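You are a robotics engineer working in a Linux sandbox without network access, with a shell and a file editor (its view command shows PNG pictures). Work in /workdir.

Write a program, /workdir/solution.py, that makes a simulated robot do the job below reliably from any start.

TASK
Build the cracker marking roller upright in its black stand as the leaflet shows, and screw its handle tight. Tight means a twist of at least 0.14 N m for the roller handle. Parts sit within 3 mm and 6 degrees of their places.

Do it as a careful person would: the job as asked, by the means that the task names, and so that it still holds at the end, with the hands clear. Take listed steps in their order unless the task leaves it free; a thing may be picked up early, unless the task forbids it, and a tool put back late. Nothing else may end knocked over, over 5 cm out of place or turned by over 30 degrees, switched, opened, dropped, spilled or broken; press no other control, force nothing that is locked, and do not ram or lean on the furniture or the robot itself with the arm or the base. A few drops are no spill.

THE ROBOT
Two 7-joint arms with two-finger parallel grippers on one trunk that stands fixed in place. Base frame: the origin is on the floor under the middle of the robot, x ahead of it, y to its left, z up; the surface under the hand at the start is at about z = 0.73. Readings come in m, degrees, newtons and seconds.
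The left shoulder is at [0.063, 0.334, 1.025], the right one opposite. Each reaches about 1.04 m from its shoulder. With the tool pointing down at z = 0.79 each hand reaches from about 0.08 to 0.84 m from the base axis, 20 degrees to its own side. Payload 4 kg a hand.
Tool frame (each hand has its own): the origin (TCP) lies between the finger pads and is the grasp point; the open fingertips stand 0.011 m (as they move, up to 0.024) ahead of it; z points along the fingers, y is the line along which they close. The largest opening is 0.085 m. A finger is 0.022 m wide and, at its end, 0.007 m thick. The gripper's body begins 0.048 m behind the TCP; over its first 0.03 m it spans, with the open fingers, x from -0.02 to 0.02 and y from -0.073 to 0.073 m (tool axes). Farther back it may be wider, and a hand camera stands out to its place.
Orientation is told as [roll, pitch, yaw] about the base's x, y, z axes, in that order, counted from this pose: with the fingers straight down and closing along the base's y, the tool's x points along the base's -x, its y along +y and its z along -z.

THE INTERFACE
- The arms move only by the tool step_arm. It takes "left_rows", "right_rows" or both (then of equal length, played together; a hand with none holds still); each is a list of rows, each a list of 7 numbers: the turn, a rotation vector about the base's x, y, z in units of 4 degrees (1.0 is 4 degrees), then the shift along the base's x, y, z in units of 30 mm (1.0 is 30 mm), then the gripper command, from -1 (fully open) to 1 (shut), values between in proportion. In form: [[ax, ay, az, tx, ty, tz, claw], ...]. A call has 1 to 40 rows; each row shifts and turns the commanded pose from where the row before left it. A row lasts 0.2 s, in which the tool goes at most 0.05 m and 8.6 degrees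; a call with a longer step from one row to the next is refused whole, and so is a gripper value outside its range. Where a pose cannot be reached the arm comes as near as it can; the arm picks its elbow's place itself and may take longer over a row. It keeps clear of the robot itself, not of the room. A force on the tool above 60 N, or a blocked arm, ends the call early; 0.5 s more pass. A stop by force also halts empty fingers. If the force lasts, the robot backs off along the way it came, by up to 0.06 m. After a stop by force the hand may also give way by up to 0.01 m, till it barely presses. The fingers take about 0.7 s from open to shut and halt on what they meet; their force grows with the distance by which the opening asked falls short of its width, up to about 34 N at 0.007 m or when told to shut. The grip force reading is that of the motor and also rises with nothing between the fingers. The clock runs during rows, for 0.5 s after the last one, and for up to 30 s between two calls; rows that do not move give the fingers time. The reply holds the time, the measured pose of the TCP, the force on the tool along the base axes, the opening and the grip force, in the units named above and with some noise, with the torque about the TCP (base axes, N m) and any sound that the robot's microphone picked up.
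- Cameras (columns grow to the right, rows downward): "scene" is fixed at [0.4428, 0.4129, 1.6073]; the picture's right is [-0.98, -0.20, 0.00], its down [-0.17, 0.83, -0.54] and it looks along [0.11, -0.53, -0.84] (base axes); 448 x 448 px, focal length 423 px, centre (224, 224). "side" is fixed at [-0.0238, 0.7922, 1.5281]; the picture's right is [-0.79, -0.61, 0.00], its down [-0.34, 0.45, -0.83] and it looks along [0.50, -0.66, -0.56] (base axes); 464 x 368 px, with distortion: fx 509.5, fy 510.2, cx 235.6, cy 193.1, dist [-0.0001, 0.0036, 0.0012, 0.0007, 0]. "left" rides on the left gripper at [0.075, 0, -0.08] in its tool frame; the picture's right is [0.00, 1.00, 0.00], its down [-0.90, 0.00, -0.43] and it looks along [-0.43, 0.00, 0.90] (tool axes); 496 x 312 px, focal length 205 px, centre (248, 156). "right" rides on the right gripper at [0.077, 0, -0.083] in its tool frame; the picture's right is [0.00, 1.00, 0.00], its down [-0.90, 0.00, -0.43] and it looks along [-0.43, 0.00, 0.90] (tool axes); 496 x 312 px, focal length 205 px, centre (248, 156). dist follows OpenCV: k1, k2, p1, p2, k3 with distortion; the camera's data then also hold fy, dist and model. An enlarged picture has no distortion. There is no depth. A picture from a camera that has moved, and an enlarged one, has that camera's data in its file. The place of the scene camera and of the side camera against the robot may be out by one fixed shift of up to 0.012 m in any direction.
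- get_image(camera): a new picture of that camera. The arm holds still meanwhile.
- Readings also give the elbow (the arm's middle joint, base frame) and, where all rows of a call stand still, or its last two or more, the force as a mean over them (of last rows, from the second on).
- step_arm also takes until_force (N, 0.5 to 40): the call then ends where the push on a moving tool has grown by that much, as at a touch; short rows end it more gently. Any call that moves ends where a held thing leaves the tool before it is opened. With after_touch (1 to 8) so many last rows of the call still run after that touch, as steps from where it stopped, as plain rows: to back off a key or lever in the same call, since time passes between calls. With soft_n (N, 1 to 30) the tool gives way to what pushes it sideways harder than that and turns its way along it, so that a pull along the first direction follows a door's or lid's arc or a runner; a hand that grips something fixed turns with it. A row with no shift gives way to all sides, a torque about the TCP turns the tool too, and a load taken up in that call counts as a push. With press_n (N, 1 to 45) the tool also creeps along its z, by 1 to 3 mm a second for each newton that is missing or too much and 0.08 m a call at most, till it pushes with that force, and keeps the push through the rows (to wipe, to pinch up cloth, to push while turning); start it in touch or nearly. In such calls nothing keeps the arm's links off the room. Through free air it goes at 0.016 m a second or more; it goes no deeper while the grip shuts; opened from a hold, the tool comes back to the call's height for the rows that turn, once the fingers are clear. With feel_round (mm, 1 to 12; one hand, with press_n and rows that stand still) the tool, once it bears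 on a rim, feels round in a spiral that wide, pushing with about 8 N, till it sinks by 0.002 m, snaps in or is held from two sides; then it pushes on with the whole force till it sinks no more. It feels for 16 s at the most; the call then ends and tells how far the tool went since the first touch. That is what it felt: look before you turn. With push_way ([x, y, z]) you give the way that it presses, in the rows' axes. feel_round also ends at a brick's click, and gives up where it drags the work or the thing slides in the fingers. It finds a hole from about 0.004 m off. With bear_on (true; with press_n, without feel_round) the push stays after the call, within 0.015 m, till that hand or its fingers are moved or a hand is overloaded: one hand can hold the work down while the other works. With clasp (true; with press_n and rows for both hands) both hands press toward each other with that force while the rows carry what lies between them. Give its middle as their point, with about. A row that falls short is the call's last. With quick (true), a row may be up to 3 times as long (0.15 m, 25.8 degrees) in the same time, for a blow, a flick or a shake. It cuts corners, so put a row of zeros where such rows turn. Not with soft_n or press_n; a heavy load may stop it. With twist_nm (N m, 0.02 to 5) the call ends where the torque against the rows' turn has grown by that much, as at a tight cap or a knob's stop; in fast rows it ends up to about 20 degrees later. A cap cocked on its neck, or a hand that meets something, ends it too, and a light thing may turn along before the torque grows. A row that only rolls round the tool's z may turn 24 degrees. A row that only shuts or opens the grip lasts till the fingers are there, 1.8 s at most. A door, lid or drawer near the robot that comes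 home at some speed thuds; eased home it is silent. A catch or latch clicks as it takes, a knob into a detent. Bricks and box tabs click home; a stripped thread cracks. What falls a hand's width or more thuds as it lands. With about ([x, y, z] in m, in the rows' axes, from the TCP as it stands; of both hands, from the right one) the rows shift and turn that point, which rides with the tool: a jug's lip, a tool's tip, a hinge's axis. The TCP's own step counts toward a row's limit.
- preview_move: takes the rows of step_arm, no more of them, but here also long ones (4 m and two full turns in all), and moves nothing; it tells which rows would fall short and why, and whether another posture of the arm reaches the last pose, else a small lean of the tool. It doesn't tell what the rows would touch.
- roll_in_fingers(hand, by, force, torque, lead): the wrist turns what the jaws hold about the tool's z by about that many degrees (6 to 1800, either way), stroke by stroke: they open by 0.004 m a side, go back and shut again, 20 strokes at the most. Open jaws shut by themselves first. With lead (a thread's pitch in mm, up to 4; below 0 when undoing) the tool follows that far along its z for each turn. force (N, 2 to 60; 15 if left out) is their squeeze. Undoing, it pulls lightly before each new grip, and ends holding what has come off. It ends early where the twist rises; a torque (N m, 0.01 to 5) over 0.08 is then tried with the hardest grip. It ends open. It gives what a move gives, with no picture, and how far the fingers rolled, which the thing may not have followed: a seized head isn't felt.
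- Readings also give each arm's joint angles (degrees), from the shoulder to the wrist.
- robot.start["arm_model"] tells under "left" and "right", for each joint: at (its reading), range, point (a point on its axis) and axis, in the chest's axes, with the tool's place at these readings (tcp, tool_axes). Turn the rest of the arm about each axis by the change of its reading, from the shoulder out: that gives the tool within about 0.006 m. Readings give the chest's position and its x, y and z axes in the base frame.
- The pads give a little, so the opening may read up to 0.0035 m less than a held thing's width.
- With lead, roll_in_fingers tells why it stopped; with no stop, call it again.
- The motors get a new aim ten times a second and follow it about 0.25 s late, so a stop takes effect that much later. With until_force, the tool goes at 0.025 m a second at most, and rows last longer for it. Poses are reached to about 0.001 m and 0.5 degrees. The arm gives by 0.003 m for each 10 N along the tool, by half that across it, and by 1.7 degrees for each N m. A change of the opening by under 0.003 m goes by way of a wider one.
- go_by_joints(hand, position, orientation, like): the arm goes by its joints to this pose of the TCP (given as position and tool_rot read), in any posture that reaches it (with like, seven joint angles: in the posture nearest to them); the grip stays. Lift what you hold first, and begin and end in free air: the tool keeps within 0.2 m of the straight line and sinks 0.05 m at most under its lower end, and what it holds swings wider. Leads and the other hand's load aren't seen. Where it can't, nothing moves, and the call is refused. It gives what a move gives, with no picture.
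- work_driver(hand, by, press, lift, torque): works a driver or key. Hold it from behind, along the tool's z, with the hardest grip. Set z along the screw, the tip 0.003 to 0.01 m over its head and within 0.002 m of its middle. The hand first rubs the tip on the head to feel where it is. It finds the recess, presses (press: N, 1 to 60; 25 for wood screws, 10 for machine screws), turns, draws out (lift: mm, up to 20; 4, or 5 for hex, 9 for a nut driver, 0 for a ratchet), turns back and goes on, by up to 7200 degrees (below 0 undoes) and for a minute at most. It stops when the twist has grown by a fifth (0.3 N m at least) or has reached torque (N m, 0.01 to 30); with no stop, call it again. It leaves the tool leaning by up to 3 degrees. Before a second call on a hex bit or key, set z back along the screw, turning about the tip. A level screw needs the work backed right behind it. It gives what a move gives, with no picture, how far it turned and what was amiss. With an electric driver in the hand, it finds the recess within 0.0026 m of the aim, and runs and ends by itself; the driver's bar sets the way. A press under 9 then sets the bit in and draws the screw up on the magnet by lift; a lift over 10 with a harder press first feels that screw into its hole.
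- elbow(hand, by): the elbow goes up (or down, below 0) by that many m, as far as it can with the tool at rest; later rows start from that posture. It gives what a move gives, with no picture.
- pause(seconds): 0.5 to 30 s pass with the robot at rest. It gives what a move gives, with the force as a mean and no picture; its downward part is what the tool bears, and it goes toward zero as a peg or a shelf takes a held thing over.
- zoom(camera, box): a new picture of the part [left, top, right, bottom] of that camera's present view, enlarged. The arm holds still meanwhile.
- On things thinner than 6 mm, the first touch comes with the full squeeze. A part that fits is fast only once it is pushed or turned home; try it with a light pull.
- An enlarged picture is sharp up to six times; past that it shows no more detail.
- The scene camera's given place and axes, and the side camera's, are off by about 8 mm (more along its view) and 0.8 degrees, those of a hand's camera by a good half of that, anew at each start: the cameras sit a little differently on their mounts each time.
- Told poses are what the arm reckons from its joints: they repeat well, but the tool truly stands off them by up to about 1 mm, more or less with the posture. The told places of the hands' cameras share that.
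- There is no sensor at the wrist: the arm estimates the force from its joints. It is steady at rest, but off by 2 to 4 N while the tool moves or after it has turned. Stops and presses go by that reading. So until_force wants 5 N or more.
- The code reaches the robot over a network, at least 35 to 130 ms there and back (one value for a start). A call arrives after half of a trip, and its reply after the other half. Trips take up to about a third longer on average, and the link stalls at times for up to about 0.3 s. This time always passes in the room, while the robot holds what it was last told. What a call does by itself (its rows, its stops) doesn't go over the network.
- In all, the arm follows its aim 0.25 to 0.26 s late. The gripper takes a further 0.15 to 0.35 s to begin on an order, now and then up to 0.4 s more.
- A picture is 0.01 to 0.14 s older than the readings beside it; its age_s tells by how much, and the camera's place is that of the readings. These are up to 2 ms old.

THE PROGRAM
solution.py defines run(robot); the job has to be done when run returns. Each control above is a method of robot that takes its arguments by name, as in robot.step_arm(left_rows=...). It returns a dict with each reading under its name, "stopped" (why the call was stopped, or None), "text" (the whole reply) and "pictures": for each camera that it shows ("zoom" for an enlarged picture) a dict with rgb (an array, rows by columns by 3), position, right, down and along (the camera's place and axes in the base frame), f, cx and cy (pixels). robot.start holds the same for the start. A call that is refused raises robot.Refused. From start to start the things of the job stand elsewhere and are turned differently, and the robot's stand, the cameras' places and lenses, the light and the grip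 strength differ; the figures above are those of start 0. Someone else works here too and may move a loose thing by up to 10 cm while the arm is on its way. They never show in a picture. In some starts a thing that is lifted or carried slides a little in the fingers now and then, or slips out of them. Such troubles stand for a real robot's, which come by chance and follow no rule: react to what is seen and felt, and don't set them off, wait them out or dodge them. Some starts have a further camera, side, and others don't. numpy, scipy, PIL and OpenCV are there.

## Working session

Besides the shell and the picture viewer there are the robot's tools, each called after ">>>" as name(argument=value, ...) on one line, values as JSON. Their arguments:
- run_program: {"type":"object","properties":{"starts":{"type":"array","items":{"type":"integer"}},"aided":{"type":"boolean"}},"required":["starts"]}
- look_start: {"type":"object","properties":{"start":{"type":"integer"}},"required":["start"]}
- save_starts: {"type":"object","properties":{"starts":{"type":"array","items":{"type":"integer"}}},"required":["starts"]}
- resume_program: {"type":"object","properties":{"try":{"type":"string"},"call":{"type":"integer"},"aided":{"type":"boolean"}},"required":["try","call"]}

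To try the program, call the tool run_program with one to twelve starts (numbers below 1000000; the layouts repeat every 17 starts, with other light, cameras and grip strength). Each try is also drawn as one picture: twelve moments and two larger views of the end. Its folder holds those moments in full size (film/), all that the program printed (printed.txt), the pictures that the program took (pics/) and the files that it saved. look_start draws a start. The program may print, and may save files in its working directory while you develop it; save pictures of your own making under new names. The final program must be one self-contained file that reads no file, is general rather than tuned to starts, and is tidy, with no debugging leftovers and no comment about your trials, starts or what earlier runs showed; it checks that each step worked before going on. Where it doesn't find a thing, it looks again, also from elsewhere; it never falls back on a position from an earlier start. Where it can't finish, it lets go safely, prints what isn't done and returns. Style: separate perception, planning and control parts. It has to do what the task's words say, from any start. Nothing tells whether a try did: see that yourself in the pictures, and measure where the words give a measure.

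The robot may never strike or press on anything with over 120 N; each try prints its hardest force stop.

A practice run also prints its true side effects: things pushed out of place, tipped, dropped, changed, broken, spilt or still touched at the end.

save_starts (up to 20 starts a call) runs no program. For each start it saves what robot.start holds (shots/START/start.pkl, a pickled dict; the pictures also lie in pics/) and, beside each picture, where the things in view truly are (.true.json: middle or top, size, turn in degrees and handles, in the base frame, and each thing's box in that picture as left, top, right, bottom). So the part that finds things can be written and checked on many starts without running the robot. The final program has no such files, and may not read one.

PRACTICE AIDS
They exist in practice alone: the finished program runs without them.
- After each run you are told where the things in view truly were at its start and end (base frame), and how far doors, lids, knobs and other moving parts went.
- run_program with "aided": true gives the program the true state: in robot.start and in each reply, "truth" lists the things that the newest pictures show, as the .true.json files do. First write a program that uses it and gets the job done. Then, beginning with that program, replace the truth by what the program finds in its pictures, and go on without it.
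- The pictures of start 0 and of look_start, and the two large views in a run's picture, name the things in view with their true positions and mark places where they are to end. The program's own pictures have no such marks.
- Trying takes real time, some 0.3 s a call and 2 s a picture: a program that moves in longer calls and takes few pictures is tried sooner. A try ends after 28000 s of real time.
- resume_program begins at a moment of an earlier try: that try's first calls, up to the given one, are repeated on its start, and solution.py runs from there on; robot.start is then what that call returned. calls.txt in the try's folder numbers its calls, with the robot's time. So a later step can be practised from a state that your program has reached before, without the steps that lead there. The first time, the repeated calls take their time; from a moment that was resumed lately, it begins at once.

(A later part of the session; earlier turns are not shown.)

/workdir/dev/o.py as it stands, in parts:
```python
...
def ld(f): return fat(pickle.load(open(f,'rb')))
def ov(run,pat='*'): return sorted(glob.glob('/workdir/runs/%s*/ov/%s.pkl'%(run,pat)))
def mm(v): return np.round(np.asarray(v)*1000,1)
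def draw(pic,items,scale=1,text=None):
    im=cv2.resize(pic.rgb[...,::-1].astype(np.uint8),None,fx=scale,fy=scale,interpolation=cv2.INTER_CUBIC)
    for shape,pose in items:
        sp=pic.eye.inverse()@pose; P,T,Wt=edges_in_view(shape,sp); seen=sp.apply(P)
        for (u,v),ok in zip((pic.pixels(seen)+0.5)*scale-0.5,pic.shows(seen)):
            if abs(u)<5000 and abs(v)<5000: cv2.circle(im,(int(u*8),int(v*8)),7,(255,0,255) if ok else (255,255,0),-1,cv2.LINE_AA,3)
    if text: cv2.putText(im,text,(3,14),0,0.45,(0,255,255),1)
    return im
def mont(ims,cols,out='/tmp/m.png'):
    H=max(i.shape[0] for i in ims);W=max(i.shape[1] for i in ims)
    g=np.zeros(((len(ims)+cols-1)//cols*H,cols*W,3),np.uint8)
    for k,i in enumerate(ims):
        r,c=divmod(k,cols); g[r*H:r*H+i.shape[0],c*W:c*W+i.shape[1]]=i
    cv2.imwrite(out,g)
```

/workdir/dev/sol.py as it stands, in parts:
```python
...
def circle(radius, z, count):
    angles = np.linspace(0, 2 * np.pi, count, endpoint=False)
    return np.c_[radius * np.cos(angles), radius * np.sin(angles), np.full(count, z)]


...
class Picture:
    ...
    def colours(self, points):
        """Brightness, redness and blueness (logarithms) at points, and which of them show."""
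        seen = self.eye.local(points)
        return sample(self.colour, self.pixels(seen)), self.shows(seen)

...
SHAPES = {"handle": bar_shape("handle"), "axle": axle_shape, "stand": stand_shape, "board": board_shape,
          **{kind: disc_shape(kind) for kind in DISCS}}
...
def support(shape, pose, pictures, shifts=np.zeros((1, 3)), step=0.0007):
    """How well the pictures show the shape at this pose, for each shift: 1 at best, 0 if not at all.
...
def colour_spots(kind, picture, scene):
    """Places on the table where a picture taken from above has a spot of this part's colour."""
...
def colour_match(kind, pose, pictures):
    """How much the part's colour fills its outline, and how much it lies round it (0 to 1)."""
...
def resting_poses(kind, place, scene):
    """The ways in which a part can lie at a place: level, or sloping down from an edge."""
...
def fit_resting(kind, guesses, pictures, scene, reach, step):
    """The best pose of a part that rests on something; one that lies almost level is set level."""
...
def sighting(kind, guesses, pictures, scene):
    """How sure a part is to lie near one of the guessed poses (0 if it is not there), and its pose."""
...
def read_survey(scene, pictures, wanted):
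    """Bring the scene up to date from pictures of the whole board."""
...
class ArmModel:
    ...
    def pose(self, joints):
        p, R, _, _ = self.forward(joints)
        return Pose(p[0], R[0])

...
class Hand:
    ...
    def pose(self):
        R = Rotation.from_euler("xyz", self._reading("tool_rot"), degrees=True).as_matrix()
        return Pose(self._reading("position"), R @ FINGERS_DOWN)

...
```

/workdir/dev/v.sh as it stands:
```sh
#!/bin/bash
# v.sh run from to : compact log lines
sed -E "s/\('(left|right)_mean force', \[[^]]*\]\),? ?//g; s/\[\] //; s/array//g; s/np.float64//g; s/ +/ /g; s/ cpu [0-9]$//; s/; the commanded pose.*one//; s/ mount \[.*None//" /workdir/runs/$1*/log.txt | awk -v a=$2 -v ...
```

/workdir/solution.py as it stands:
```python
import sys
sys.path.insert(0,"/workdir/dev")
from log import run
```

```bash
cd /workdir && cat > /tmp/s1.py <<'E'
exec(open('dev/o.py').read())
scene,pics,wanted=ld(ov('025_start34','001_read_survey')[0])
read_survey(scene,pics,wanted)
t=np.array([0.714,0.138,0.751])
for p in pics:
    print([ (mm(s-t)[:2]) for s in colour_spots('long spacer',p,scene) if np.linalg.norm(s-t)<0.03], p.colours(t+circle(0.011,0.011,8))[0].mean(0), p.colours(t+circle(0.011,0.011,8))[1].mean(), len(colour_spots('long spacer',p,scene)))
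g=resting_poses('long spacer',t,scene); sc,pose=fit_resting('long spacer',g,pics,scene,0.015,0.003); print(sc,pose.p,colour_match('long spacer',pose,pics),sighting('long spacer',g,pics,scene)[0])
f=[x for x in scene.loose if x.kind=='long spacer'][1]; print(f.pose.p,colour_match('long spacer',f.pose,pics),support(SHAPES['long spacer'],f.pose,pics))
mont([draw(p,[(SHAPES[x.kind],x.pose) for x in scene.loose],1.5) for p in pics],2)
E
python3 /tmp/s1.py
```

```text
[] [ 0.2775  0.002  -0.2031] 1.0 10
[] [ 0.2667 -0.013  -0.1834] 1.0 10
[] [ 0.0337  0.0056 -0.0103] 0.0 10
[] [ 0.347   0.1236 -0.1906] 0.0 10
0.8100825367071616 [0.7132 0.1374 0.751 ] (np.float32(0.090764135), np.float32(0.034890097)) 0
[ 0.4113 -0.1221  0.7448] (np.float32(0.222733), np.float32(0.05925306)) [0.5142]
```

View /tmp/m.png

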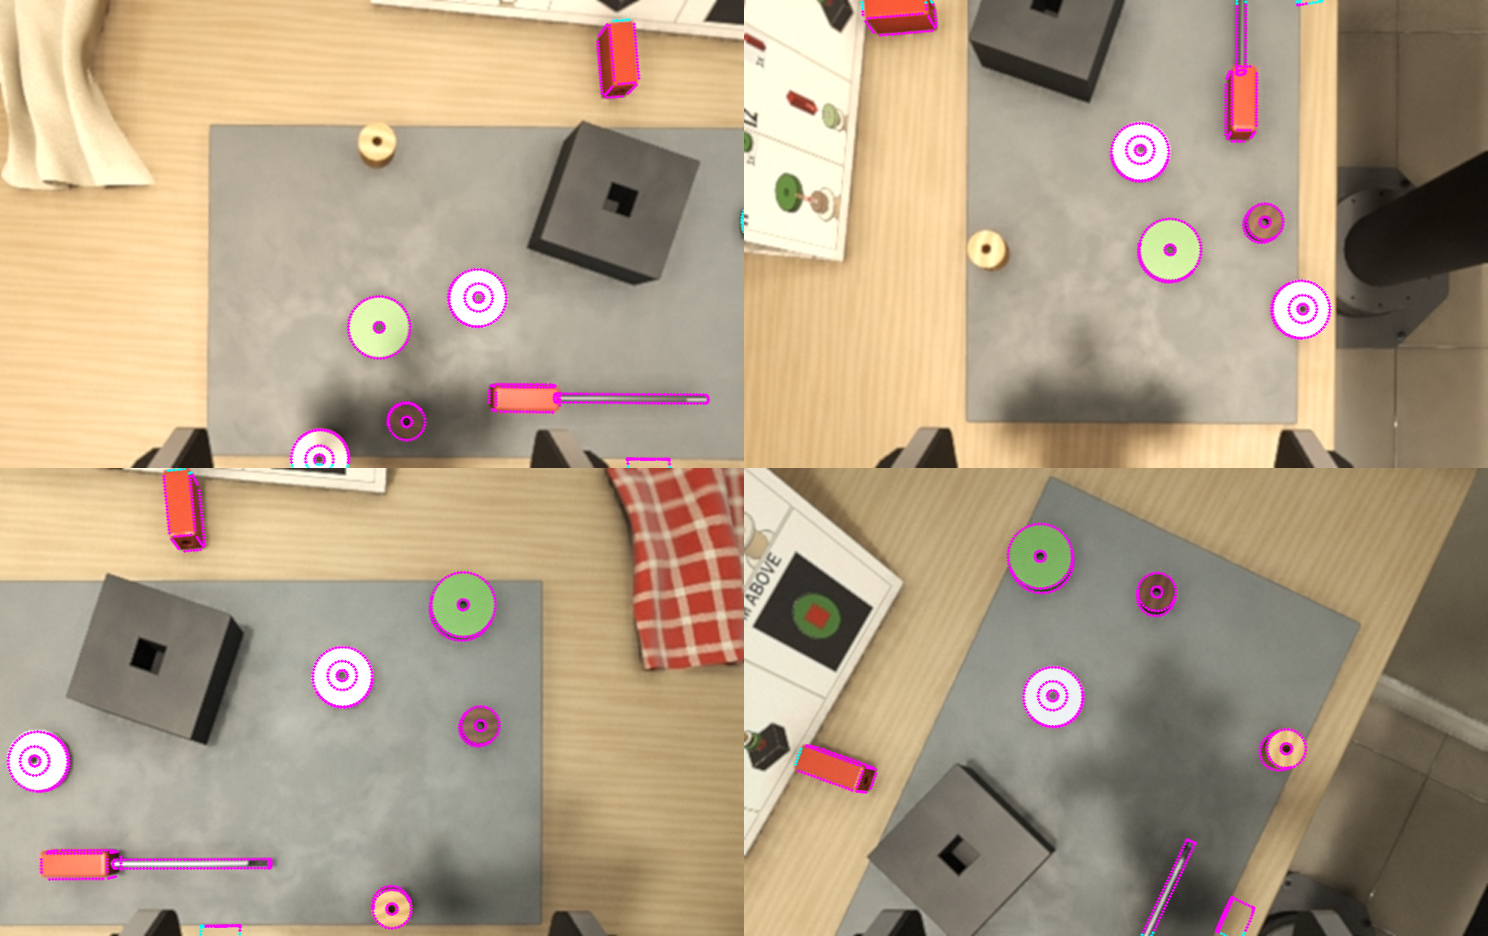

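>>> save_starts(starts=[48])

```text
shots/48: start.pkl, pics/000_scene.true.json, pics/000_right.true.json, pics/000_left.true.json, pics/000_side.true.json
```

```bash
cd /workdir && dev/v.sh 022_start14 0 24 | grep -v " step " | cut -c1-190
```

```text
2 t4/8 r go_b [0.4252, -0.2736, 1.0819] w 0.0852 F [0.9, -1.2, -0.7] Tz -0.14 ('J', [-23, 1, -48, 104, 22, 66, 110])
3 t12/17 r go_b [0.4203, -0.4303, 0.9999] w 0.0852 F [1.3, -2.5, 1.6] Tz -0.24 ('J', [-35, 1, -25, 119, 10, 42, -26])
> follow_route right cost -1.5 lean None at [ 0.42 -0.43 1. ] z [ 0.3 -0.17 -0.94] J [-13 0 -3 120 10 42 -26]
5 t23/32 l go_b [0.3251, 0.1748, 1.0804] w 0.0852 F [0.6, -0.1, 2.1] Tz 0.14 ('J', [27, -11, -12, 112, 10, 65, -42])
> follow_route left cost 0.5 lean None at [0.325 0.175 1.081] z [ 0.31 -0. -0.95] J [ 29 -11 -10 112 10 65 -43]
7 zoom left [128, 174, 367, 290]
8 zoom left [82, 0, 413, 208]
9 t34/49 l go_b [0.3892, 0.2952, 1.0677] w 0.0852 F [1.2, -0.4, 2.5] Tz 0.21 ('J', [-11, 6, 6, 102, -25, 81, 113])
> follow_route left cost 0.5 lean None at [0.389 0.295 1.067] z [-0. -0.42 -0.91] J [-10 6 7 102 -25 81 113]
11 zoom left [128, 174, 367, 290]
12 zoom left [82, 0, 413, 208]
13 t40/62 l go_b [0.3402, 0.5001, 1.0005] w 0.0852 F [0.7, -2.0, 2.5] Tz 0.29 ('J', [-30, 6, 2, 109, 0, 65, 62])
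> follow_route left cost -2.5 lean None at [0.34 0.5 1. ] z [ 0. 0. -1.] J [-32 6 -1 109 0 65 61]
15 t44/68 r go_b [0.3558, -0.2267, 1.0817] w 0.0852 F [0.9, -5.2, 1.0] Tz -0.07 ('J', [12, -11, -12, 112, 6, 62, -26])
> follow_route right cost 0.8 lean None at [ 0.356 -0.227 1.082] z [ 0.31 -0. -0.95] J [ 13 -11 -11 112 6 62 -26]
17 zoom right [128, 174, 367, 290]
18 zoom right [82, 0, 413, 208]
19 t52/83 r go_b [0.3321, -0.0977, 1.0686] w 0.0852 F [0.8, -3.7, 1.2] Tz -0.28 ('J', [55, 15, -3, 90, 21, 90, -127])
> follow_route right cost 0.7 lean None at [ 0.332 -0.098 1.068] z [ 0.18 -0.38 -0.91] J [ 57 15 -1 90 21 89 -126]
21 zoom right [128, 174, 367, 290]
22 zoom right [82, 0, 413, 208]
# calib left [-1.3 1. -3.6] [-0.54 0.23 -0.04]
# calib right [ 1.8 6.6 -1.8] [ 0.05 -0.39 -0.4 ]
# 001_read_survey 11 of 11 board [ 0.383 -0.1155 0.735 ] stand [ 0.5129 -0.0135 0.76 ] leaflet [ 0.6349 -0.1979 0.73 ]
# axle [ 0.2838 -0.0539 0.752 ] 90
# guide ring [0.5094 0.217 0.745 ] 0
# marking wheel [ 0.5328 -0.1787 0.746 ] 0
# marking wheel [0.4975 0.0981 0.746 ] 0
# handle [ 0.3081 -0.4139 0.77 ] 0
# marking wheel [ 0.382 -0.1183 0.746 ] 0
# short spacer [ 0.3818 -0.0247 0.746 ] 0
# guide ring [ 0.3506 -0.4845 0.7428] 17
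# short spacer [0.3177 0.0292 0.746 ] 0
# long spacer [0.2173 0.0878 0.7503] 25
# long spacer [ 0.2099 -0.0596 0.7481] 19
> rank_grasps [('l', 70, 0.0, 2.7), ('l', 70, 0.0, 2.8), ('l', 78, 0.0, 3.0), ('l', 78, 0.0, 3.1), ('l', 70, 0.0, 3.2)]
24 t94/273 r go_b [0.5003, -0.5004, 1.0001] w 0.0852 F [-0.1, -3.7, 2.5] Tz -0.35 ('J', [2, 26, 36, 85, -16, 73, 6])
```

```bash
cd /workdir; wc -l src/*.py; ls; ls runs | tail -30; cat dev/mk.sh
```

```text
   241 src/00_head.py
   375 src/10_pictures.py
   251 src/11_find.py
   137 src/12_close.py
   384 src/20_plan.py
   196 src/21_strokes.py
   148 src/30_control.py
   458 src/40_job.py
  2190 total
dev
pics
runs
shots
solution.py
src
start0
021_start19
021_start21
021_start22
022_start0
022_start1
022_start10
022_start11
022_start14
022_start15
022_start16
022_start19
022_start22
022_start3
022_start7
022_start8
023_start1
023_start3
024_start22
025_start12
025_start13
025_start34
025_start36
025_start37
025_start4
025_start41
025_start44
025_start48
025_start50
025_start6
025_start9
#!/bin/bash
cd /workdir; cat src/*.py > dev/sol.py
if [ "$1" = final ]; then cp dev/sol.py solution.py; else
printf 'import sys\nsys.path.insert(0,"/workdir/dev")\nfrom log import run\n' > solution.py; fi
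python3 -c "import sys; sys.path.insert(0,'dev'); import sol" && python3 -m pyflakes dev/sol.py 2>/dev/null; true
```

```bash
cd /workdir; cat src/00_head.py src/10_pictures.py
```

```text
"""Build the cracker marking roller upright in its stand and screw its handle tight.

The file has five parts: the things and their geometry, perception (hand cameras),
planning (postures, routes, grasps), control (the robot's calls) and the job itself.
Lengths are in metres, angles in radians unless a name says otherwise.
"""
from copy import copy
from dataclasses import dataclass, field, replace
from itertools import product
from typing import NamedTuple

import cv2
import numpy as np
from scipy.spatial.transform import Rotation

# ======================================================================================
# Things and geometry
# ======================================================================================

HANDS = ("left", "right")
EX, EY, EZ = np.eye(3)
DEG = np.pi / 180

# The leaflet's steps 3 to 11, from the axle's grip upward. The handle comes last.
STACK = ("guide ring", "short spacer", "marking wheel", "long spacer", "marking wheel",
         "long spacer", "marking wheel", "short spacer", "guide ring")
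STEPS = ("axle", *STACK, "handle")

# Half sizes in each thing's own frame; z is its axis. The axle's frame lies in the middle
# of its red grip with z toward the thread, the handle's z points away from its hole.
HALF_SIZE = {
    "guide ring": (0.029, 0.029, 0.005),
    "short spacer": (0.017, 0.017, 0.006),
    "long spacer": (0.017, 0.017, 0.011),
    "marking wheel": (0.027, 0.027, 0.006),
    "handle": (0.012, 0.012, 0.030),
    "axle": (0.012, 0.012, 0.030),
    "rod": (0.004, 0.004, 0.070),
    "stand": (0.055, 0.055, 0.020),
    "board": (0.160, 0.360, 0.005),
}
DISCS = frozenset(STACK)
BORE_RADIUS = 0.0045
HUB_RADIUS = 0.013
WHEEL_RIM_HALF = 0.001
RIM_CHAMFER, BORE_CHAMFER, WHEEL_BEVEL = 0.0008, 0.001, 0.0013
BAR_ROUNDING = {"axle": 0.004, "handle": 0.0022}
ROD_RADIUS, ROD_LENGTH = HALF_SIZE["rod"][0], 2 * HALF_SIZE["rod"][2]
ROD_CHAMFER = 0.001
SOCKET_HALF = 0.0128
SOCKET_DEPTH = 0.034
THREAD_PITCH, THREAD_LENGTH = 0.00125, 0.020
HANDLE_LEAD_IN = 0.010    # how far the handle slides onto the rod before the thread takes
HANDLE_TURNS = 4          # from there to its seat
LEAFLET_WIDTH, LEAFLET_DEPTH, LEAFLET_HEIGHT = 0.42, 0.193, 0.265
LEAFLET_LEAN = 30 * DEG
TABLE_Z = 0.730
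BOARD_Z = TABLE_Z + 2 * HALF_SIZE["board"][2]
AHEAD = np.array([0.5, 0, BOARD_Z])    # a place that both hands reach with ease

MAX_OPENING = 0.085
PAD_HALF_WIDTH, PAD_LENGTH, PAD_THICKNESS = 0.011, 0.0375, 0.0065
WITHDRAW = 0.06
SCREW_STROKE = 90 * DEG
FINGERS_DOWN = np.diag([-1.0, 1.0, -1.0])


class Trouble(Exception):
    """A step did not work; the text says what was seen or felt."""


class Refusal(Trouble):
    """The robot would not make a move, and nothing has moved."""


def unit(v):
    v = np.asarray(v, float)
    return v / np.maximum(np.linalg.norm(v, axis=-1, keepdims=True), 1e-12)


def turn(rotation_vector):
    return Rotation.from_rotvec(rotation_vector).as_matrix()


def turn_between(start, end):
    """The rotation vector, in base axes, that takes orientation start to orientation end."""
    return Rotation.from_matrix(end @ np.swapaxes(start, -1, -2)).as_rotvec()


def angle_between(a, b):
    return float(np.arccos(np.clip(unit(a) @ unit(b), -1, 1)))


def swing(a, b):
    """The smallest rotation that takes direction a to direction b."""
    axis = np.cross(a, b)
    if np.linalg.norm(axis) < 1e-9:
        axis = np.cross(a, EX if abs(unit(a)[0]) < 0.9 else EY)
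    return turn(unit(axis) * angle_between(a, b))


def hand_rotation(yaw, lean):
    """Fingers down, leaned so that the camera's side rises, then turned about the vertical."""
    return turn(yaw * EZ) @ turn(lean * EY) @ FINGERS_DOWN


def fingertip_reach(opening):
    """How far the fingertips stand ahead of the TCP; they swing on parallel links."""
    link = 0.0571
    return 0.024 - 0.9 * (link - np.sqrt(link ** 2 - (opening / 2 - 0.0046) ** 2))


def grip_width(kind):
    return 2 * HALF_SIZE[kind][0]


def open_width(kind):
    """The opening with which the fingers go round a part."""
    return grip_width(kind) + (0.014 if kind == "rod" else 0.02)


def gripped(kind, hold):
    """What is between the pads when a part has this pose in the tool frame: the part, or its rod."""
    return "rod" if kind == "axle" and hold.inverse().p[2] > HALF_SIZE[kind][2] + PAD_HALF_WIDTH else kind


@dataclass(frozen=True, eq=False)
class Pose:
    """A place p and an orientation R, whose columns are the frame's axes."""
    p: np.ndarray
    R: np.ndarray = field(default_factory=lambda: np.eye(3))

    @property
    def axis(self):
        return self.R[:, 2]

    def __matmul__(self, other):
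        return Pose(self.apply(other.p), self.R @ other.R)

    def inverse(self):
        return Pose(-self.R.T @ self.p, self.R.T)

    def apply(self, points):
        return np.asarray(points) @ self.R.T + self.p

    def local(self, points):
        return (np.asarray(points) - self.p) @ self.R

    def shifted(self, shift):
        return Pose(self.p + shift, self.R)

    def nudged(self, x):
        """Shifted along its own axes by x[:3] and turned about them by x[3:]."""
        return self @ Pose(np.array(x[:3], float), turn(x[3:]))

    def turned(self, rotation, about):
        return Pose(about + rotation @ (self.p - about), rotation @ self.R)

    def toward(self, other, share):
        return Pose(self.p + share * (other.p - self.p),
                    turn(share * turn_between(self.R, other.R)) @ self.R)

    def gap(self, other):
        """The distance and the angle to another pose."""
        return np.linalg.norm(other.p - self.p), np.linalg.norm(turn_between(self.R, other.R))


def upright(place, yaw=0.0):
    return Pose(np.array(place, float), turn(yaw * EZ))


def circle(radius, z, count):
    angles = np.linspace(0, 2 * np.pi, count, endpoint=False)
    return np.c_[radius * np.cos(angles), radius * np.sin(angles), np.full(count, z)]


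def hull_points(kind):
    """The points of a part, in its own frame, on which it can rest."""
    radius, _, half = HALF_SIZE[kind]
    if kind not in DISCS:
        return np.array([(x, y, z) for x in (-1, 1) for y in (-1, 1) for z in (-1, 0, 1)]) * HALF_SIZE[kind]
    rim_half = WHEEL_RIM_HALF if kind == "marking wheel" else half
    rings = (radius, rim_half), (HUB_RADIUS, half), (BORE_RADIUS, half)
    return np.vstack([circle(r, side * z, 24) for r, z in rings for side in (-1, 1)])


@dataclass(eq=False)
class Thing:
    kind: str
    pose: Pose
    hole_known: bool = False    # of the handle: whether its pose is known to point the right way

    @property
    def half(self):
        return np.array(HALF_SIZE[self.kind])

    @property
    def tilt(self):
        return angle_between(self.pose.axis, EZ)


@dataclass
class Scene:
    """What is known of the work place."""
    board: Thing = None
    leaflet: Pose = None    # the middle of its front foot line; x points away from the robot
    stand: Thing = None
    loose: list = field(default_factory=list)
    mounted: list = field(default_factory=list)    # the kinds of the parts in the stand, in order
    axle: Pose = None    # of the axle in the socket, or where it is to be

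    def place_stand(self, pose):
        self.stand = Thing("stand", pose)
        self.axle = pose.shifted((HALF_SIZE["stand"][2] - SOCKET_DEPTH + HALF_SIZE["axle"][2]) * EZ)

    @property
    def stack_height(self):
        return sum(2 * HALF_SIZE[kind][2] for kind in self.mounted if kind in DISCS)

    def on_rod(self, height):
        """The point of the seated axle's axis at this height above its grip."""
        return self.axle.apply((HALF_SIZE["axle"][2] + height) * EZ)

    def off_board(self, point):
        """How far a point lies beyond the board's edge, seen from above; below 0 on the board."""
        return np.max(np.abs(self.board.pose.local(point)[..., :2]) - self.board.half[:2], axis=-1)

    def surface_z(self, point):
        """The height of the table, the board or the stand under points."""
        z = np.where(self.off_board(point) < 0, BOARD_Z, TABLE_Z)
        if self.stand is None:
            return z
        on_stand = np.abs(self.stand.pose.local(point)[..., :2]).max(-1) < self.stand.half[0]
        return np.where(on_stand, self.stand.pose.p[2] + self.stand.half[2], z)

    def settled(self, kind, pose):
        """The pose raised or lowered until the part just touches what lies under it."""
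        points = pose.apply(hull_points(kind))
        return pose.shifted((self.surface_z(points) - points[:, 2]).max() * EZ)


# ======================================================================================
# Perception: pictures, and the edges that known shapes show in them
# ======================================================================================

def sample(image, pixels):
    """The image's values at any array of (column, row) places."""
    flat = np.asarray(pixels, np.float32).reshape(-1, 2)
    padded = np.pad(flat, ((0, -len(flat) % 256), (0, 0))).reshape(-1, 256, 2)
    values = cv2.remap(image, padded, None, cv2.INTER_LINEAR, borderMode=cv2.BORDER_REPLICATE)
    return values.reshape(-1, *image.shape[2:])[:len(flat)].reshape(pixels.shape[:-1] + image.shape[2:])


def told_eye(raw):
    axes = np.column_stack([raw["right"], raw["down"], raw["along"]])
    return Pose(np.array(raw["position"], float), Rotation.from_matrix(axes).as_matrix())


class Camera:
    """A camera: where it is told to sit in its tool's frame, where it truly sits, and its tint."""

    def __init__(self, raw, tool):
        self.told_mount = self.mount = tool.inverse() @ told_eye(raw)
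        self.f, self.centre = raw["f"], np.array([raw["cx"], raw["cy"]])
        self.size = np.array(raw["rgb"].shape[1::-1])
        self.grey = np.zeros(3, np.float32)

    def box_around(self, points, radius):
        """The part of the view to enlarge for balls round points given in the tool frame."""
        seen = self.mount.local(np.atleast_2d(points))
        middles = self.centre + self.f * seen[:, :2] / seen[:, 2:]
        radii = (self.f * np.array(radius) * np.linalg.norm(seen, axis=1) / seen[:, 2] ** 2)[:, None]
        low, high = (middles - radii).min(0).clip(0), (middles + radii).max(0).clip(None, self.size)
        half = np.clip(((high - low) / 2 / self.size).max(), 0.085, 0.5) * self.size
        middle = np.clip((low + high) / 2, half, self.size - half)
        return np.round([*(middle - half), *(middle + half)])


class Picture:
    """One image of a camera. Points given in the camera's frame are called 'seen'."""

    TO_COLOUR = np.array([[1 / 3, 1 / 3, 1 / 3], [1, -1, 0], [0, -1, 1]])

    def __init__(self, raw, camera, tcp):
        self.camera = camera
        self.tool = Pose(tcp, told_eye(raw).R @ camera.told_mount.R.T)
        self.f, self.centre = raw["f"], np.array([raw["cx"], raw["cy"]]) - 0.5
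        self.rgb = np.asarray(raw["rgb"], np.float32)
        self.size = np.array(self.rgb.shape[1::-1])
        self.log = np.log(self.rgb + 10)
        self.colour = (self.log @ self.TO_COLOUR.T).astype(np.float32) - camera.grey
        self._directions = {}
        self.hidden_beyond = np.full(self.rgb.shape[:2], 10, np.float32)

    @property
    def eye(self):
        return self.tool @ self.camera.mount

    def in_tool_frame(self):
        """The same picture for poses that are given in the tool frame."""
        picture = copy(self)
        picture.tool = Pose(np.zeros(3))
        return picture

    def hide_behind_balls(self, centres, radii):
        depths, seen = self.hidden_beyond.copy(), self.eye.local(centres)
        for k in np.argsort(-seen[:, 2]):
            if seen[k, 2] > 0.03:
                middle = tuple(int(v) for v in self.pixels(seen[k]))
                radius = int(self.f * (radii[k] + 0.001) / seen[k, 2])
                cv2.circle(depths, middle, radius, float(seen[k, 2]), -1)
        self.hidden_beyond = np.minimum(self.hidden_beyond, depths)

    def hide_within(self, points):
        """Leave out all that lies within the outline round these points."""
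        outline = cv2.convexHull(self.pixels(self.eye.local(points)).astype(np.int32))
        cv2.fillConvexPoly(self.hidden_beyond, outline, 0)

    def take_for_grey(self, points):
        """Count colours from now on against the typical colour at these points."""
        colours, shown = self.colours(points)
        if shown.any():
            self.colour -= np.median(colours[shown], 0)
            self.camera.grey = (self.log[0, 0] @ self.TO_COLOUR.T - self.colour[0, 0]).astype(np.float32)

    def ray(self, pixel):
        return self.eye.R @ np.append((np.array(pixel) - self.centre) / self.f, 1)

    def pixels(self, seen):
        return self.centre + self.f * seen[..., :2] / np.maximum(seen[..., 2:], 0.01)

    def shows(self, seen):
        """Which points lie within the picture and are not hidden by the hand or its load."""
        pixels = self.pixels(seen)
        inside = np.all((pixels > 2) & (pixels < self.size - 3), -1)
        column, row = np.moveaxis(np.clip(pixels, 0, self.size - 1).astype(int), -1, 0)
        return inside & (seen[..., 2] > 0.02) & (seen[..., 2] < self.hidden_beyond[row, column])

    def normals(self, seen, tangents):
        along = unit(self.pixels(seen + 1e-3 * tangents) - self.pixels(seen))
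        return np.stack([-along[..., 1], along[..., 0]], -1)

    def colours(self, points):
        """Brightness, redness and blueness (logarithms) at points, and which of them show."""
        seen = self.eye.local(points)
        return sample(self.colour, self.pixels(seen)), self.shows(seen)

    def _gradients(self, image, blur):
        """Steps in brightness and in colour, across the columns and across the rows."""
        gain = np.array([1, 1.2, 1.2]) * 2.5 * np.hypot(blur, 0.8) / 8
        smooth = cv2.GaussianBlur((image @ self.TO_COLOUR.T * gain).astype(np.float32), (0, 0), blur)
        return cv2.Sobel(smooth, cv2.CV_32F, 1, 0), cv2.Sobel(smooth, cv2.CV_32F, 0, 1)

    def agreement(self, pixels, normals, blur):
        """Near 1 where a clear edge lies across the normal, 0 on plain ground, below 0 along it."""
        level = max(0, round(2 * np.log2(blur / 0.8)))
        if level not in self._directions:
            gx, gy = self._gradients(self.log, 0.8 * 2 ** (level / 2))
            xx, yy, xy = (gx * gx).sum(-1), (gy * gy).sum(-1), (gx * gy).sum(-1)
            self._directions[level] = np.dstack([xx - yy, 2 * xy]) / (xx + yy + 0.12 ** 2)[..., None]
        doubled = np.stack([normals[..., 0] ** 2 - normals[..., 1] ** 2,
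                            2 * normals[..., 0] * normals[..., 1]], -1)
        return (sample(self._directions[level], pixels) * doubled).sum(-1)

    def nearest_edges(self, pixels, normals, reach):
        """How far along each normal the most likely edge lies, and how clear it is (0 to 1)."""
        if "steps" not in self._directions:
            self._directions["steps"] = self._gradients(np.sqrt(self.rgb + 10) / 6, 0.8)
        offsets = np.arange(-2 * reach - 1, 2 * reach + 1.1, 0.5)
        places = pixels[:, None] + offsets[:, None] * normals[:, None]
        gx, gy = (sample(image, places) for image in self._directions["steps"])
        nx, ny = normals[:, None, :1], normals[:, None, 1:]
        across = np.linalg.norm(gx * nx + gy * ny, axis=-1)
        along = np.linalg.norm(gy * nx - gx * ny, axis=-1)
        before, at, after = across[:, :-2], across[:, 1:-1], across[:, 2:]
        clear = (at > before) * (at >= after) * at ** 2 / (at ** 2 + 4 * along[:, 1:-1] ** 2 + 0.15 ** 2)
        best = np.arange(len(pixels)), np.argmax(clear * np.exp(-(offsets[1:-1] / reach) ** 2 / 2), 1)
        between = (before - after)[best] / np.minimum((before - 2 * at + after)[best], -1e-6) / 4
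        return offsets[1:-1][best[1]] + np.clip(between, -0.25, 0.25), clear[best]


# A shape is a function from the eye's place, in the shape's frame, to the edges that it then
# shows: rows of a point, the edge's direction there, and a weight.

CREASE = 0.4    # an edge between two faces of one thing counts for less than its outline
NEAR = 0.25     # from within this distance a disc shows its chamfers


def line_edge(start, end, weight=1.0, spacing=0.003):
    start, end = np.array(start, float), np.array(end, float)
    count = max(1, round(np.linalg.norm(end - start) / spacing))
    points = start + (np.arange(count)[:, None] + 0.5) / count * (end - start)
    return np.c_[points, np.tile([*unit(end - start), weight], (count, 1))]


def circle_edge(radius, z, weight=1.0, least=14):
    points = circle(radius, z, max(least, round(2 * np.pi * radius / 0.003)))
    return np.c_[points, np.cross(EZ, points) / radius, np.full(len(points), weight)]


def cylinder_edges(radius, low, high, eye):
    edges = []
    for z, cap_shows in ((high, eye[2] > high), (low, eye[2] < low)):
        rim = circle_edge(radius, z)
        side_shows = rim[:, :2] @ eye[:2] > radius ** 2
        rim[:, 6] = np.where(side_shows != cap_shows, 1, CREASE * side_shows)
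        edges.append(rim)
    distance = np.hypot(*eye[:2])
    if distance > 1.5 * radius and high - low > 0.005:
        for angle in np.arctan2(eye[1], eye[0]) + np.array([-1, 1]) * np.arccos(radius / distance):
            x, y = radius * np.cos(angle), radius * np.sin(angle)
            edges.append(line_edge((x, y, low), (x, y, high), np.hypot(*unit(eye)[:2])))
    return np.vstack(edges)


def box_edges(half, eye, rounding=0.0, spacing=0.003):
    core, edges = np.array(half) - rounding, []
    for k, along in enumerate(np.eye(3)):
        first, second = np.delete(np.eye(3), k, 0)
        for a, b in ((first, second), (first, -second), (-first, second), (-first, -second)):
            middle = (a + b) * core
            shows = [(eye - middle) @ face > 0 for face in (a, b)]
            if any(shows):
                outward = unit(a + b if all(shows) else np.cross(along, eye - middle))
                middle = middle + rounding * outward * np.sign(outward @ (a + b))
                ends = middle + np.outer((-1, 1), along * (core[k] - 0.001))
                edges.append(line_edge(*ends, CREASE if all(shows) else 1, spacing))
    return np.vstack(edges)


def bore_edges(half, eye):
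    """From near by, a bore shows both borders of its chamfer and a part of its far opening."""
    side, weight = np.sign(eye[2]), min(1.0, 2 * abs(unit(eye)[2]))
    throat = side * (half - BORE_CHAMFER)
    if np.linalg.norm(eye) > NEAR:
        return circle_edge(BORE_RADIUS + 0.0003, throat, weight)
    far = circle_edge(BORE_RADIUS, -throat, weight, 28)
    in_throat = far[:, :3] + (eye - far[:, :3]) * 2 * throat / (eye[2] + throat)
    far[:, 6] *= np.hypot(*in_throat[:, :2].T) < BORE_RADIUS - 0.0002
    return np.vstack([circle_edge(BORE_RADIUS, throat, weight), far,
                      circle_edge(BORE_RADIUS + BORE_CHAMFER, side * half, CREASE * weight)])


def disc_shape(kind):
    radius, _, half = HALF_SIZE[kind]
    is_wheel = kind == "marking wheel"
    rim_half = WHEEL_RIM_HALF if is_wheel else half - RIM_CHAMFER

    def edges(eye):
        side = np.sign(eye[2])
        parts = [cylinder_edges(radius, -rim_half, rim_half, eye), bore_edges(half, eye)]
        if is_wheel:
            parts.append(circle_edge(HUB_RADIUS, side * (half - RIM_CHAMFER), 0.15))
        if np.linalg.norm(eye) < NEAR:
            border = (WHEEL_BEVEL, rim_half + WHEEL_BEVEL / 2) if is_wheel else (RIM_CHAMFER, half)
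            parts.append(circle_edge(radius - border[0], side * border[1], CREASE * abs(unit(eye)[2])))
        return np.vstack(parts)
    return edges


def bar_shape(kind, spacing=0.003):
    """The handle, or the axle's grip."""
    return lambda eye: box_edges(HALF_SIZE[kind], eye, BAR_ROUNDING[kind], spacing)


def ends_shape(kind):
    """The two ends of the outline of a red bar that is held with its y along the tool's."""
    def edges(eye):
        whole = bar_shape(kind, 0.001)(eye)
        behind_rod = (kind == "axle") & (whole[:, 2] > 0) & (np.abs(whole[:, 1]) < 0.0055)
        whole[:, 6] *= (whole[:, 6] == 1) * (np.abs(whole[:, 4]) > 0.5) * ~behind_rod
        whole[:, 6] *= np.where((kind == "axle") & (whole[:, 2] > 0), 3, 1)
        return whole
    return edges


def rod_shape(eye, start=HALF_SIZE["axle"][2]):
    edges = cylinder_edges(ROD_RADIUS, start, HALF_SIZE["axle"][2] + ROD_LENGTH - ROD_CHAMFER, eye)
    edges[:, 6] *= np.where(np.abs(edges[:, 5]) > 0.5, 0.5, 0.2)
    return edges


def axle_shape(eye):
    return np.vstack([bar_shape("axle")(eye), rod_shape(eye)])


def socket_shape(eye):
    top = HALF_SIZE["stand"][2]
    corners = SOCKET_HALF * np.array([(1, 1), (-1, 1), (-1, -1), (1, -1), (1, 1)])
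    return np.vstack([line_edge((*a, top), (*b, top)) for a, b in zip(corners, corners[1:])])


def block_shape(eye):
    return box_edges(HALF_SIZE["stand"], eye, spacing=0.006)


def stand_shape(eye):
    return np.vstack([block_shape(eye), socket_shape(eye)])


def board_shape(eye):
    edges = box_edges(HALF_SIZE["board"], eye, spacing=0.015)
    return edges[(edges[:, 6] == 1) & (np.abs(edges[:, 5]) < 0.5)]


def pads_shape(opening):
    """The finger pads in the tool frame, as the hand's own camera sees them."""
    tip, x = fingertip_reach(opening), PAD_HALF_WIDTH
    edges = []
    for inner, outer in np.outer((1, -1), (opening / 2, opening / 2 + PAD_THICKNESS)):
        edges += [line_edge((-x, inner, tip - 0.007), (-x, inner, tip - 0.034), 1, 0.0015),
                  line_edge((0.005, inner, tip), (-0.005, inner, tip), 1, 0.001),
                  line_edge((x, outer, tip - 0.005), (x, outer, tip - 0.034), 1, 0.0015),
                  line_edge((x, inner, tip - PAD_LENGTH), (x, outer, tip - PAD_LENGTH), CREASE, 0.001),
                  line_edge((0.0101, inner, tip - 0.0025), (0.0101, outer, tip - 0.0025), 1, 0.001)]
    return lambda eye: np.vstack(edges)


def moved_shape(shape, pose):
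    """A shape set at a pose within another frame."""
    def edges(eye):
        own = shape(pose.local(eye))
        return np.c_[pose.apply(own[:, :3]), own[:, 3:6] @ pose.R.T, own[:, 6]]
    return edges


SHAPES = {"handle": bar_shape("handle"), "axle": axle_shape, "stand": stand_shape, "board": board_shape,
          **{kind: disc_shape(kind) for kind in DISCS}}


def edges_in_view(shape, seen_pose):
    """A shape's edge points, directions and weights for a pose given in a camera's frame."""
    edges = shape(seen_pose.inverse().p)
    edges = edges[edges[:, 6] > 0]
    return edges[:, :3], edges[:, 3:6], edges[:, 6]


def support(shape, pose, pictures, shifts=np.zeros((1, 3)), step=0.0007):
    """How well the pictures show the shape at this pose, for each shift: 1 at best, 0 if not at all.

    A shape of which no picture has at least half in view gets less.
    """
    agreed, shown, in_view = np.zeros((3, len(shifts)))
    for picture in pictures:
        eye = picture.eye
        seen_pose = eye.inverse() @ pose
        points, tangents, all_weights = edges_in_view(shape, seen_pose)
        seen = seen_pose.apply(points) + (shifts @ eye.R)[:, None]
        weights = all_weights * picture.shows(seen)
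        if weights.any():
            normals = picture.normals(seen_pose.apply(points), tangents @ seen_pose.R.T)
            blur = 0.5 * step * picture.f / np.median(seen[0, :, 2])
            agreed += (weights * picture.agreement(picture.pixels(seen), normals, max(blur, 0.8))).sum(1)
            shown += weights.sum(1)
            in_view = np.maximum(in_view, weights.sum(1) / all_weights.sum())
    return agreed / np.maximum(shown, 1e-6) * np.minimum(2 * in_view, 1)


def shift_grid(reach, step):
    """Shifts up to reach = (x, y, z), a step apart."""
    lines = [step * np.arange(-round(r / step), round(r / step) + 1) for r in reach]
    return np.stack(np.meshgrid(*lines), -1).reshape(-1, 3)


def search(shape, poses, pictures, reach, step):
    """Shift each pose to where the pictures support it best; gives (support, pose), best first."""
    shifts, found = shift_grid(reach, step), []
    for pose in poses:
        scores = support(shape, pose, pictures, shifts, step)
        found.append((scores.max(), pose.shifted(shifts[scores.argmax()])))
    return sorted(found, key=lambda entry: -entry[0])


def fit_edges(sightings, spread, reach):
    """The numbers x that best lay shapes on the pictures' edges.

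    sightings(x) lists (picture, shape, the shape's pose in that camera's frame). Each number is
    expected within its spread of 0, and each edge at first within reach of where x = 0 puts it.
    """
    spread = np.asarray(spread, float)
    free, x = np.flatnonzero(spread), np.zeros(len(spread))
    for share in (1, 0.7, 0.5, 0.35, 0.25, 0.25):
        nudged = [sightings(x + 0.01 * spread * (np.arange(len(x)) == k)) for k in free]
        slopes, misses, weights = [np.zeros((0, len(free)))], [[]], [[]]
        for n, (picture, shape, pose) in enumerate(sightings(x)):
            points, tangents, weight = edges_in_view(shape, pose)
            shown = picture.shows(pose.apply(points))
            if shown.sum() < 4:
                continue
            points, seen = points[shown], pose.apply(points[shown])
            pixels, normals = picture.pixels(seen), picture.normals(seen, tangents[shown] @ pose.R.T)
            scale = picture.f / np.median(seen[:, 2])
            offsets, clear = picture.nearest_edges(pixels, normals, max(1.2, share * reach * scale))
            noise = max(0.5, 0.5 * share * reach * scale, 0.0003 * scale)
            moved = np.array([picture.pixels(other[n][2].apply(points)) for other in nudged])
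            slopes.append(((moved - pixels) * normals).sum(-1).T / (0.01 * noise))
            misses.append(offsets / noise)
            weights.append(0.3 * weight[shown] * clear)
        slopes, misses, weights = (np.concatenate(part) for part in (slopes, misses, weights))
        step = np.zeros(len(free))
        for softness in (16, 4, 2, 2):
            trusted = slopes.T * weights / (1 + (misses - slopes @ step) ** 2 / softness)
            step = np.linalg.solve(trusted @ slopes + np.eye(len(free)),
                                   trusted @ misses - x[free] / spread[free])
        x[free] += step * spread[free]
    return x


def refine(shape, pose, pictures, spread, reach=0.003):
    """Fit a pose to the edges; spread tells how far it may shift along and turn about its own axes."""
    views = [picture.eye.inverse() @ pose for picture in pictures]
    x = fit_edges(lambda x: [(picture, shape, view.nudged(x)) for picture, view in zip(pictures, views)],
                  spread, reach)
    return pose.nudged(x)
```

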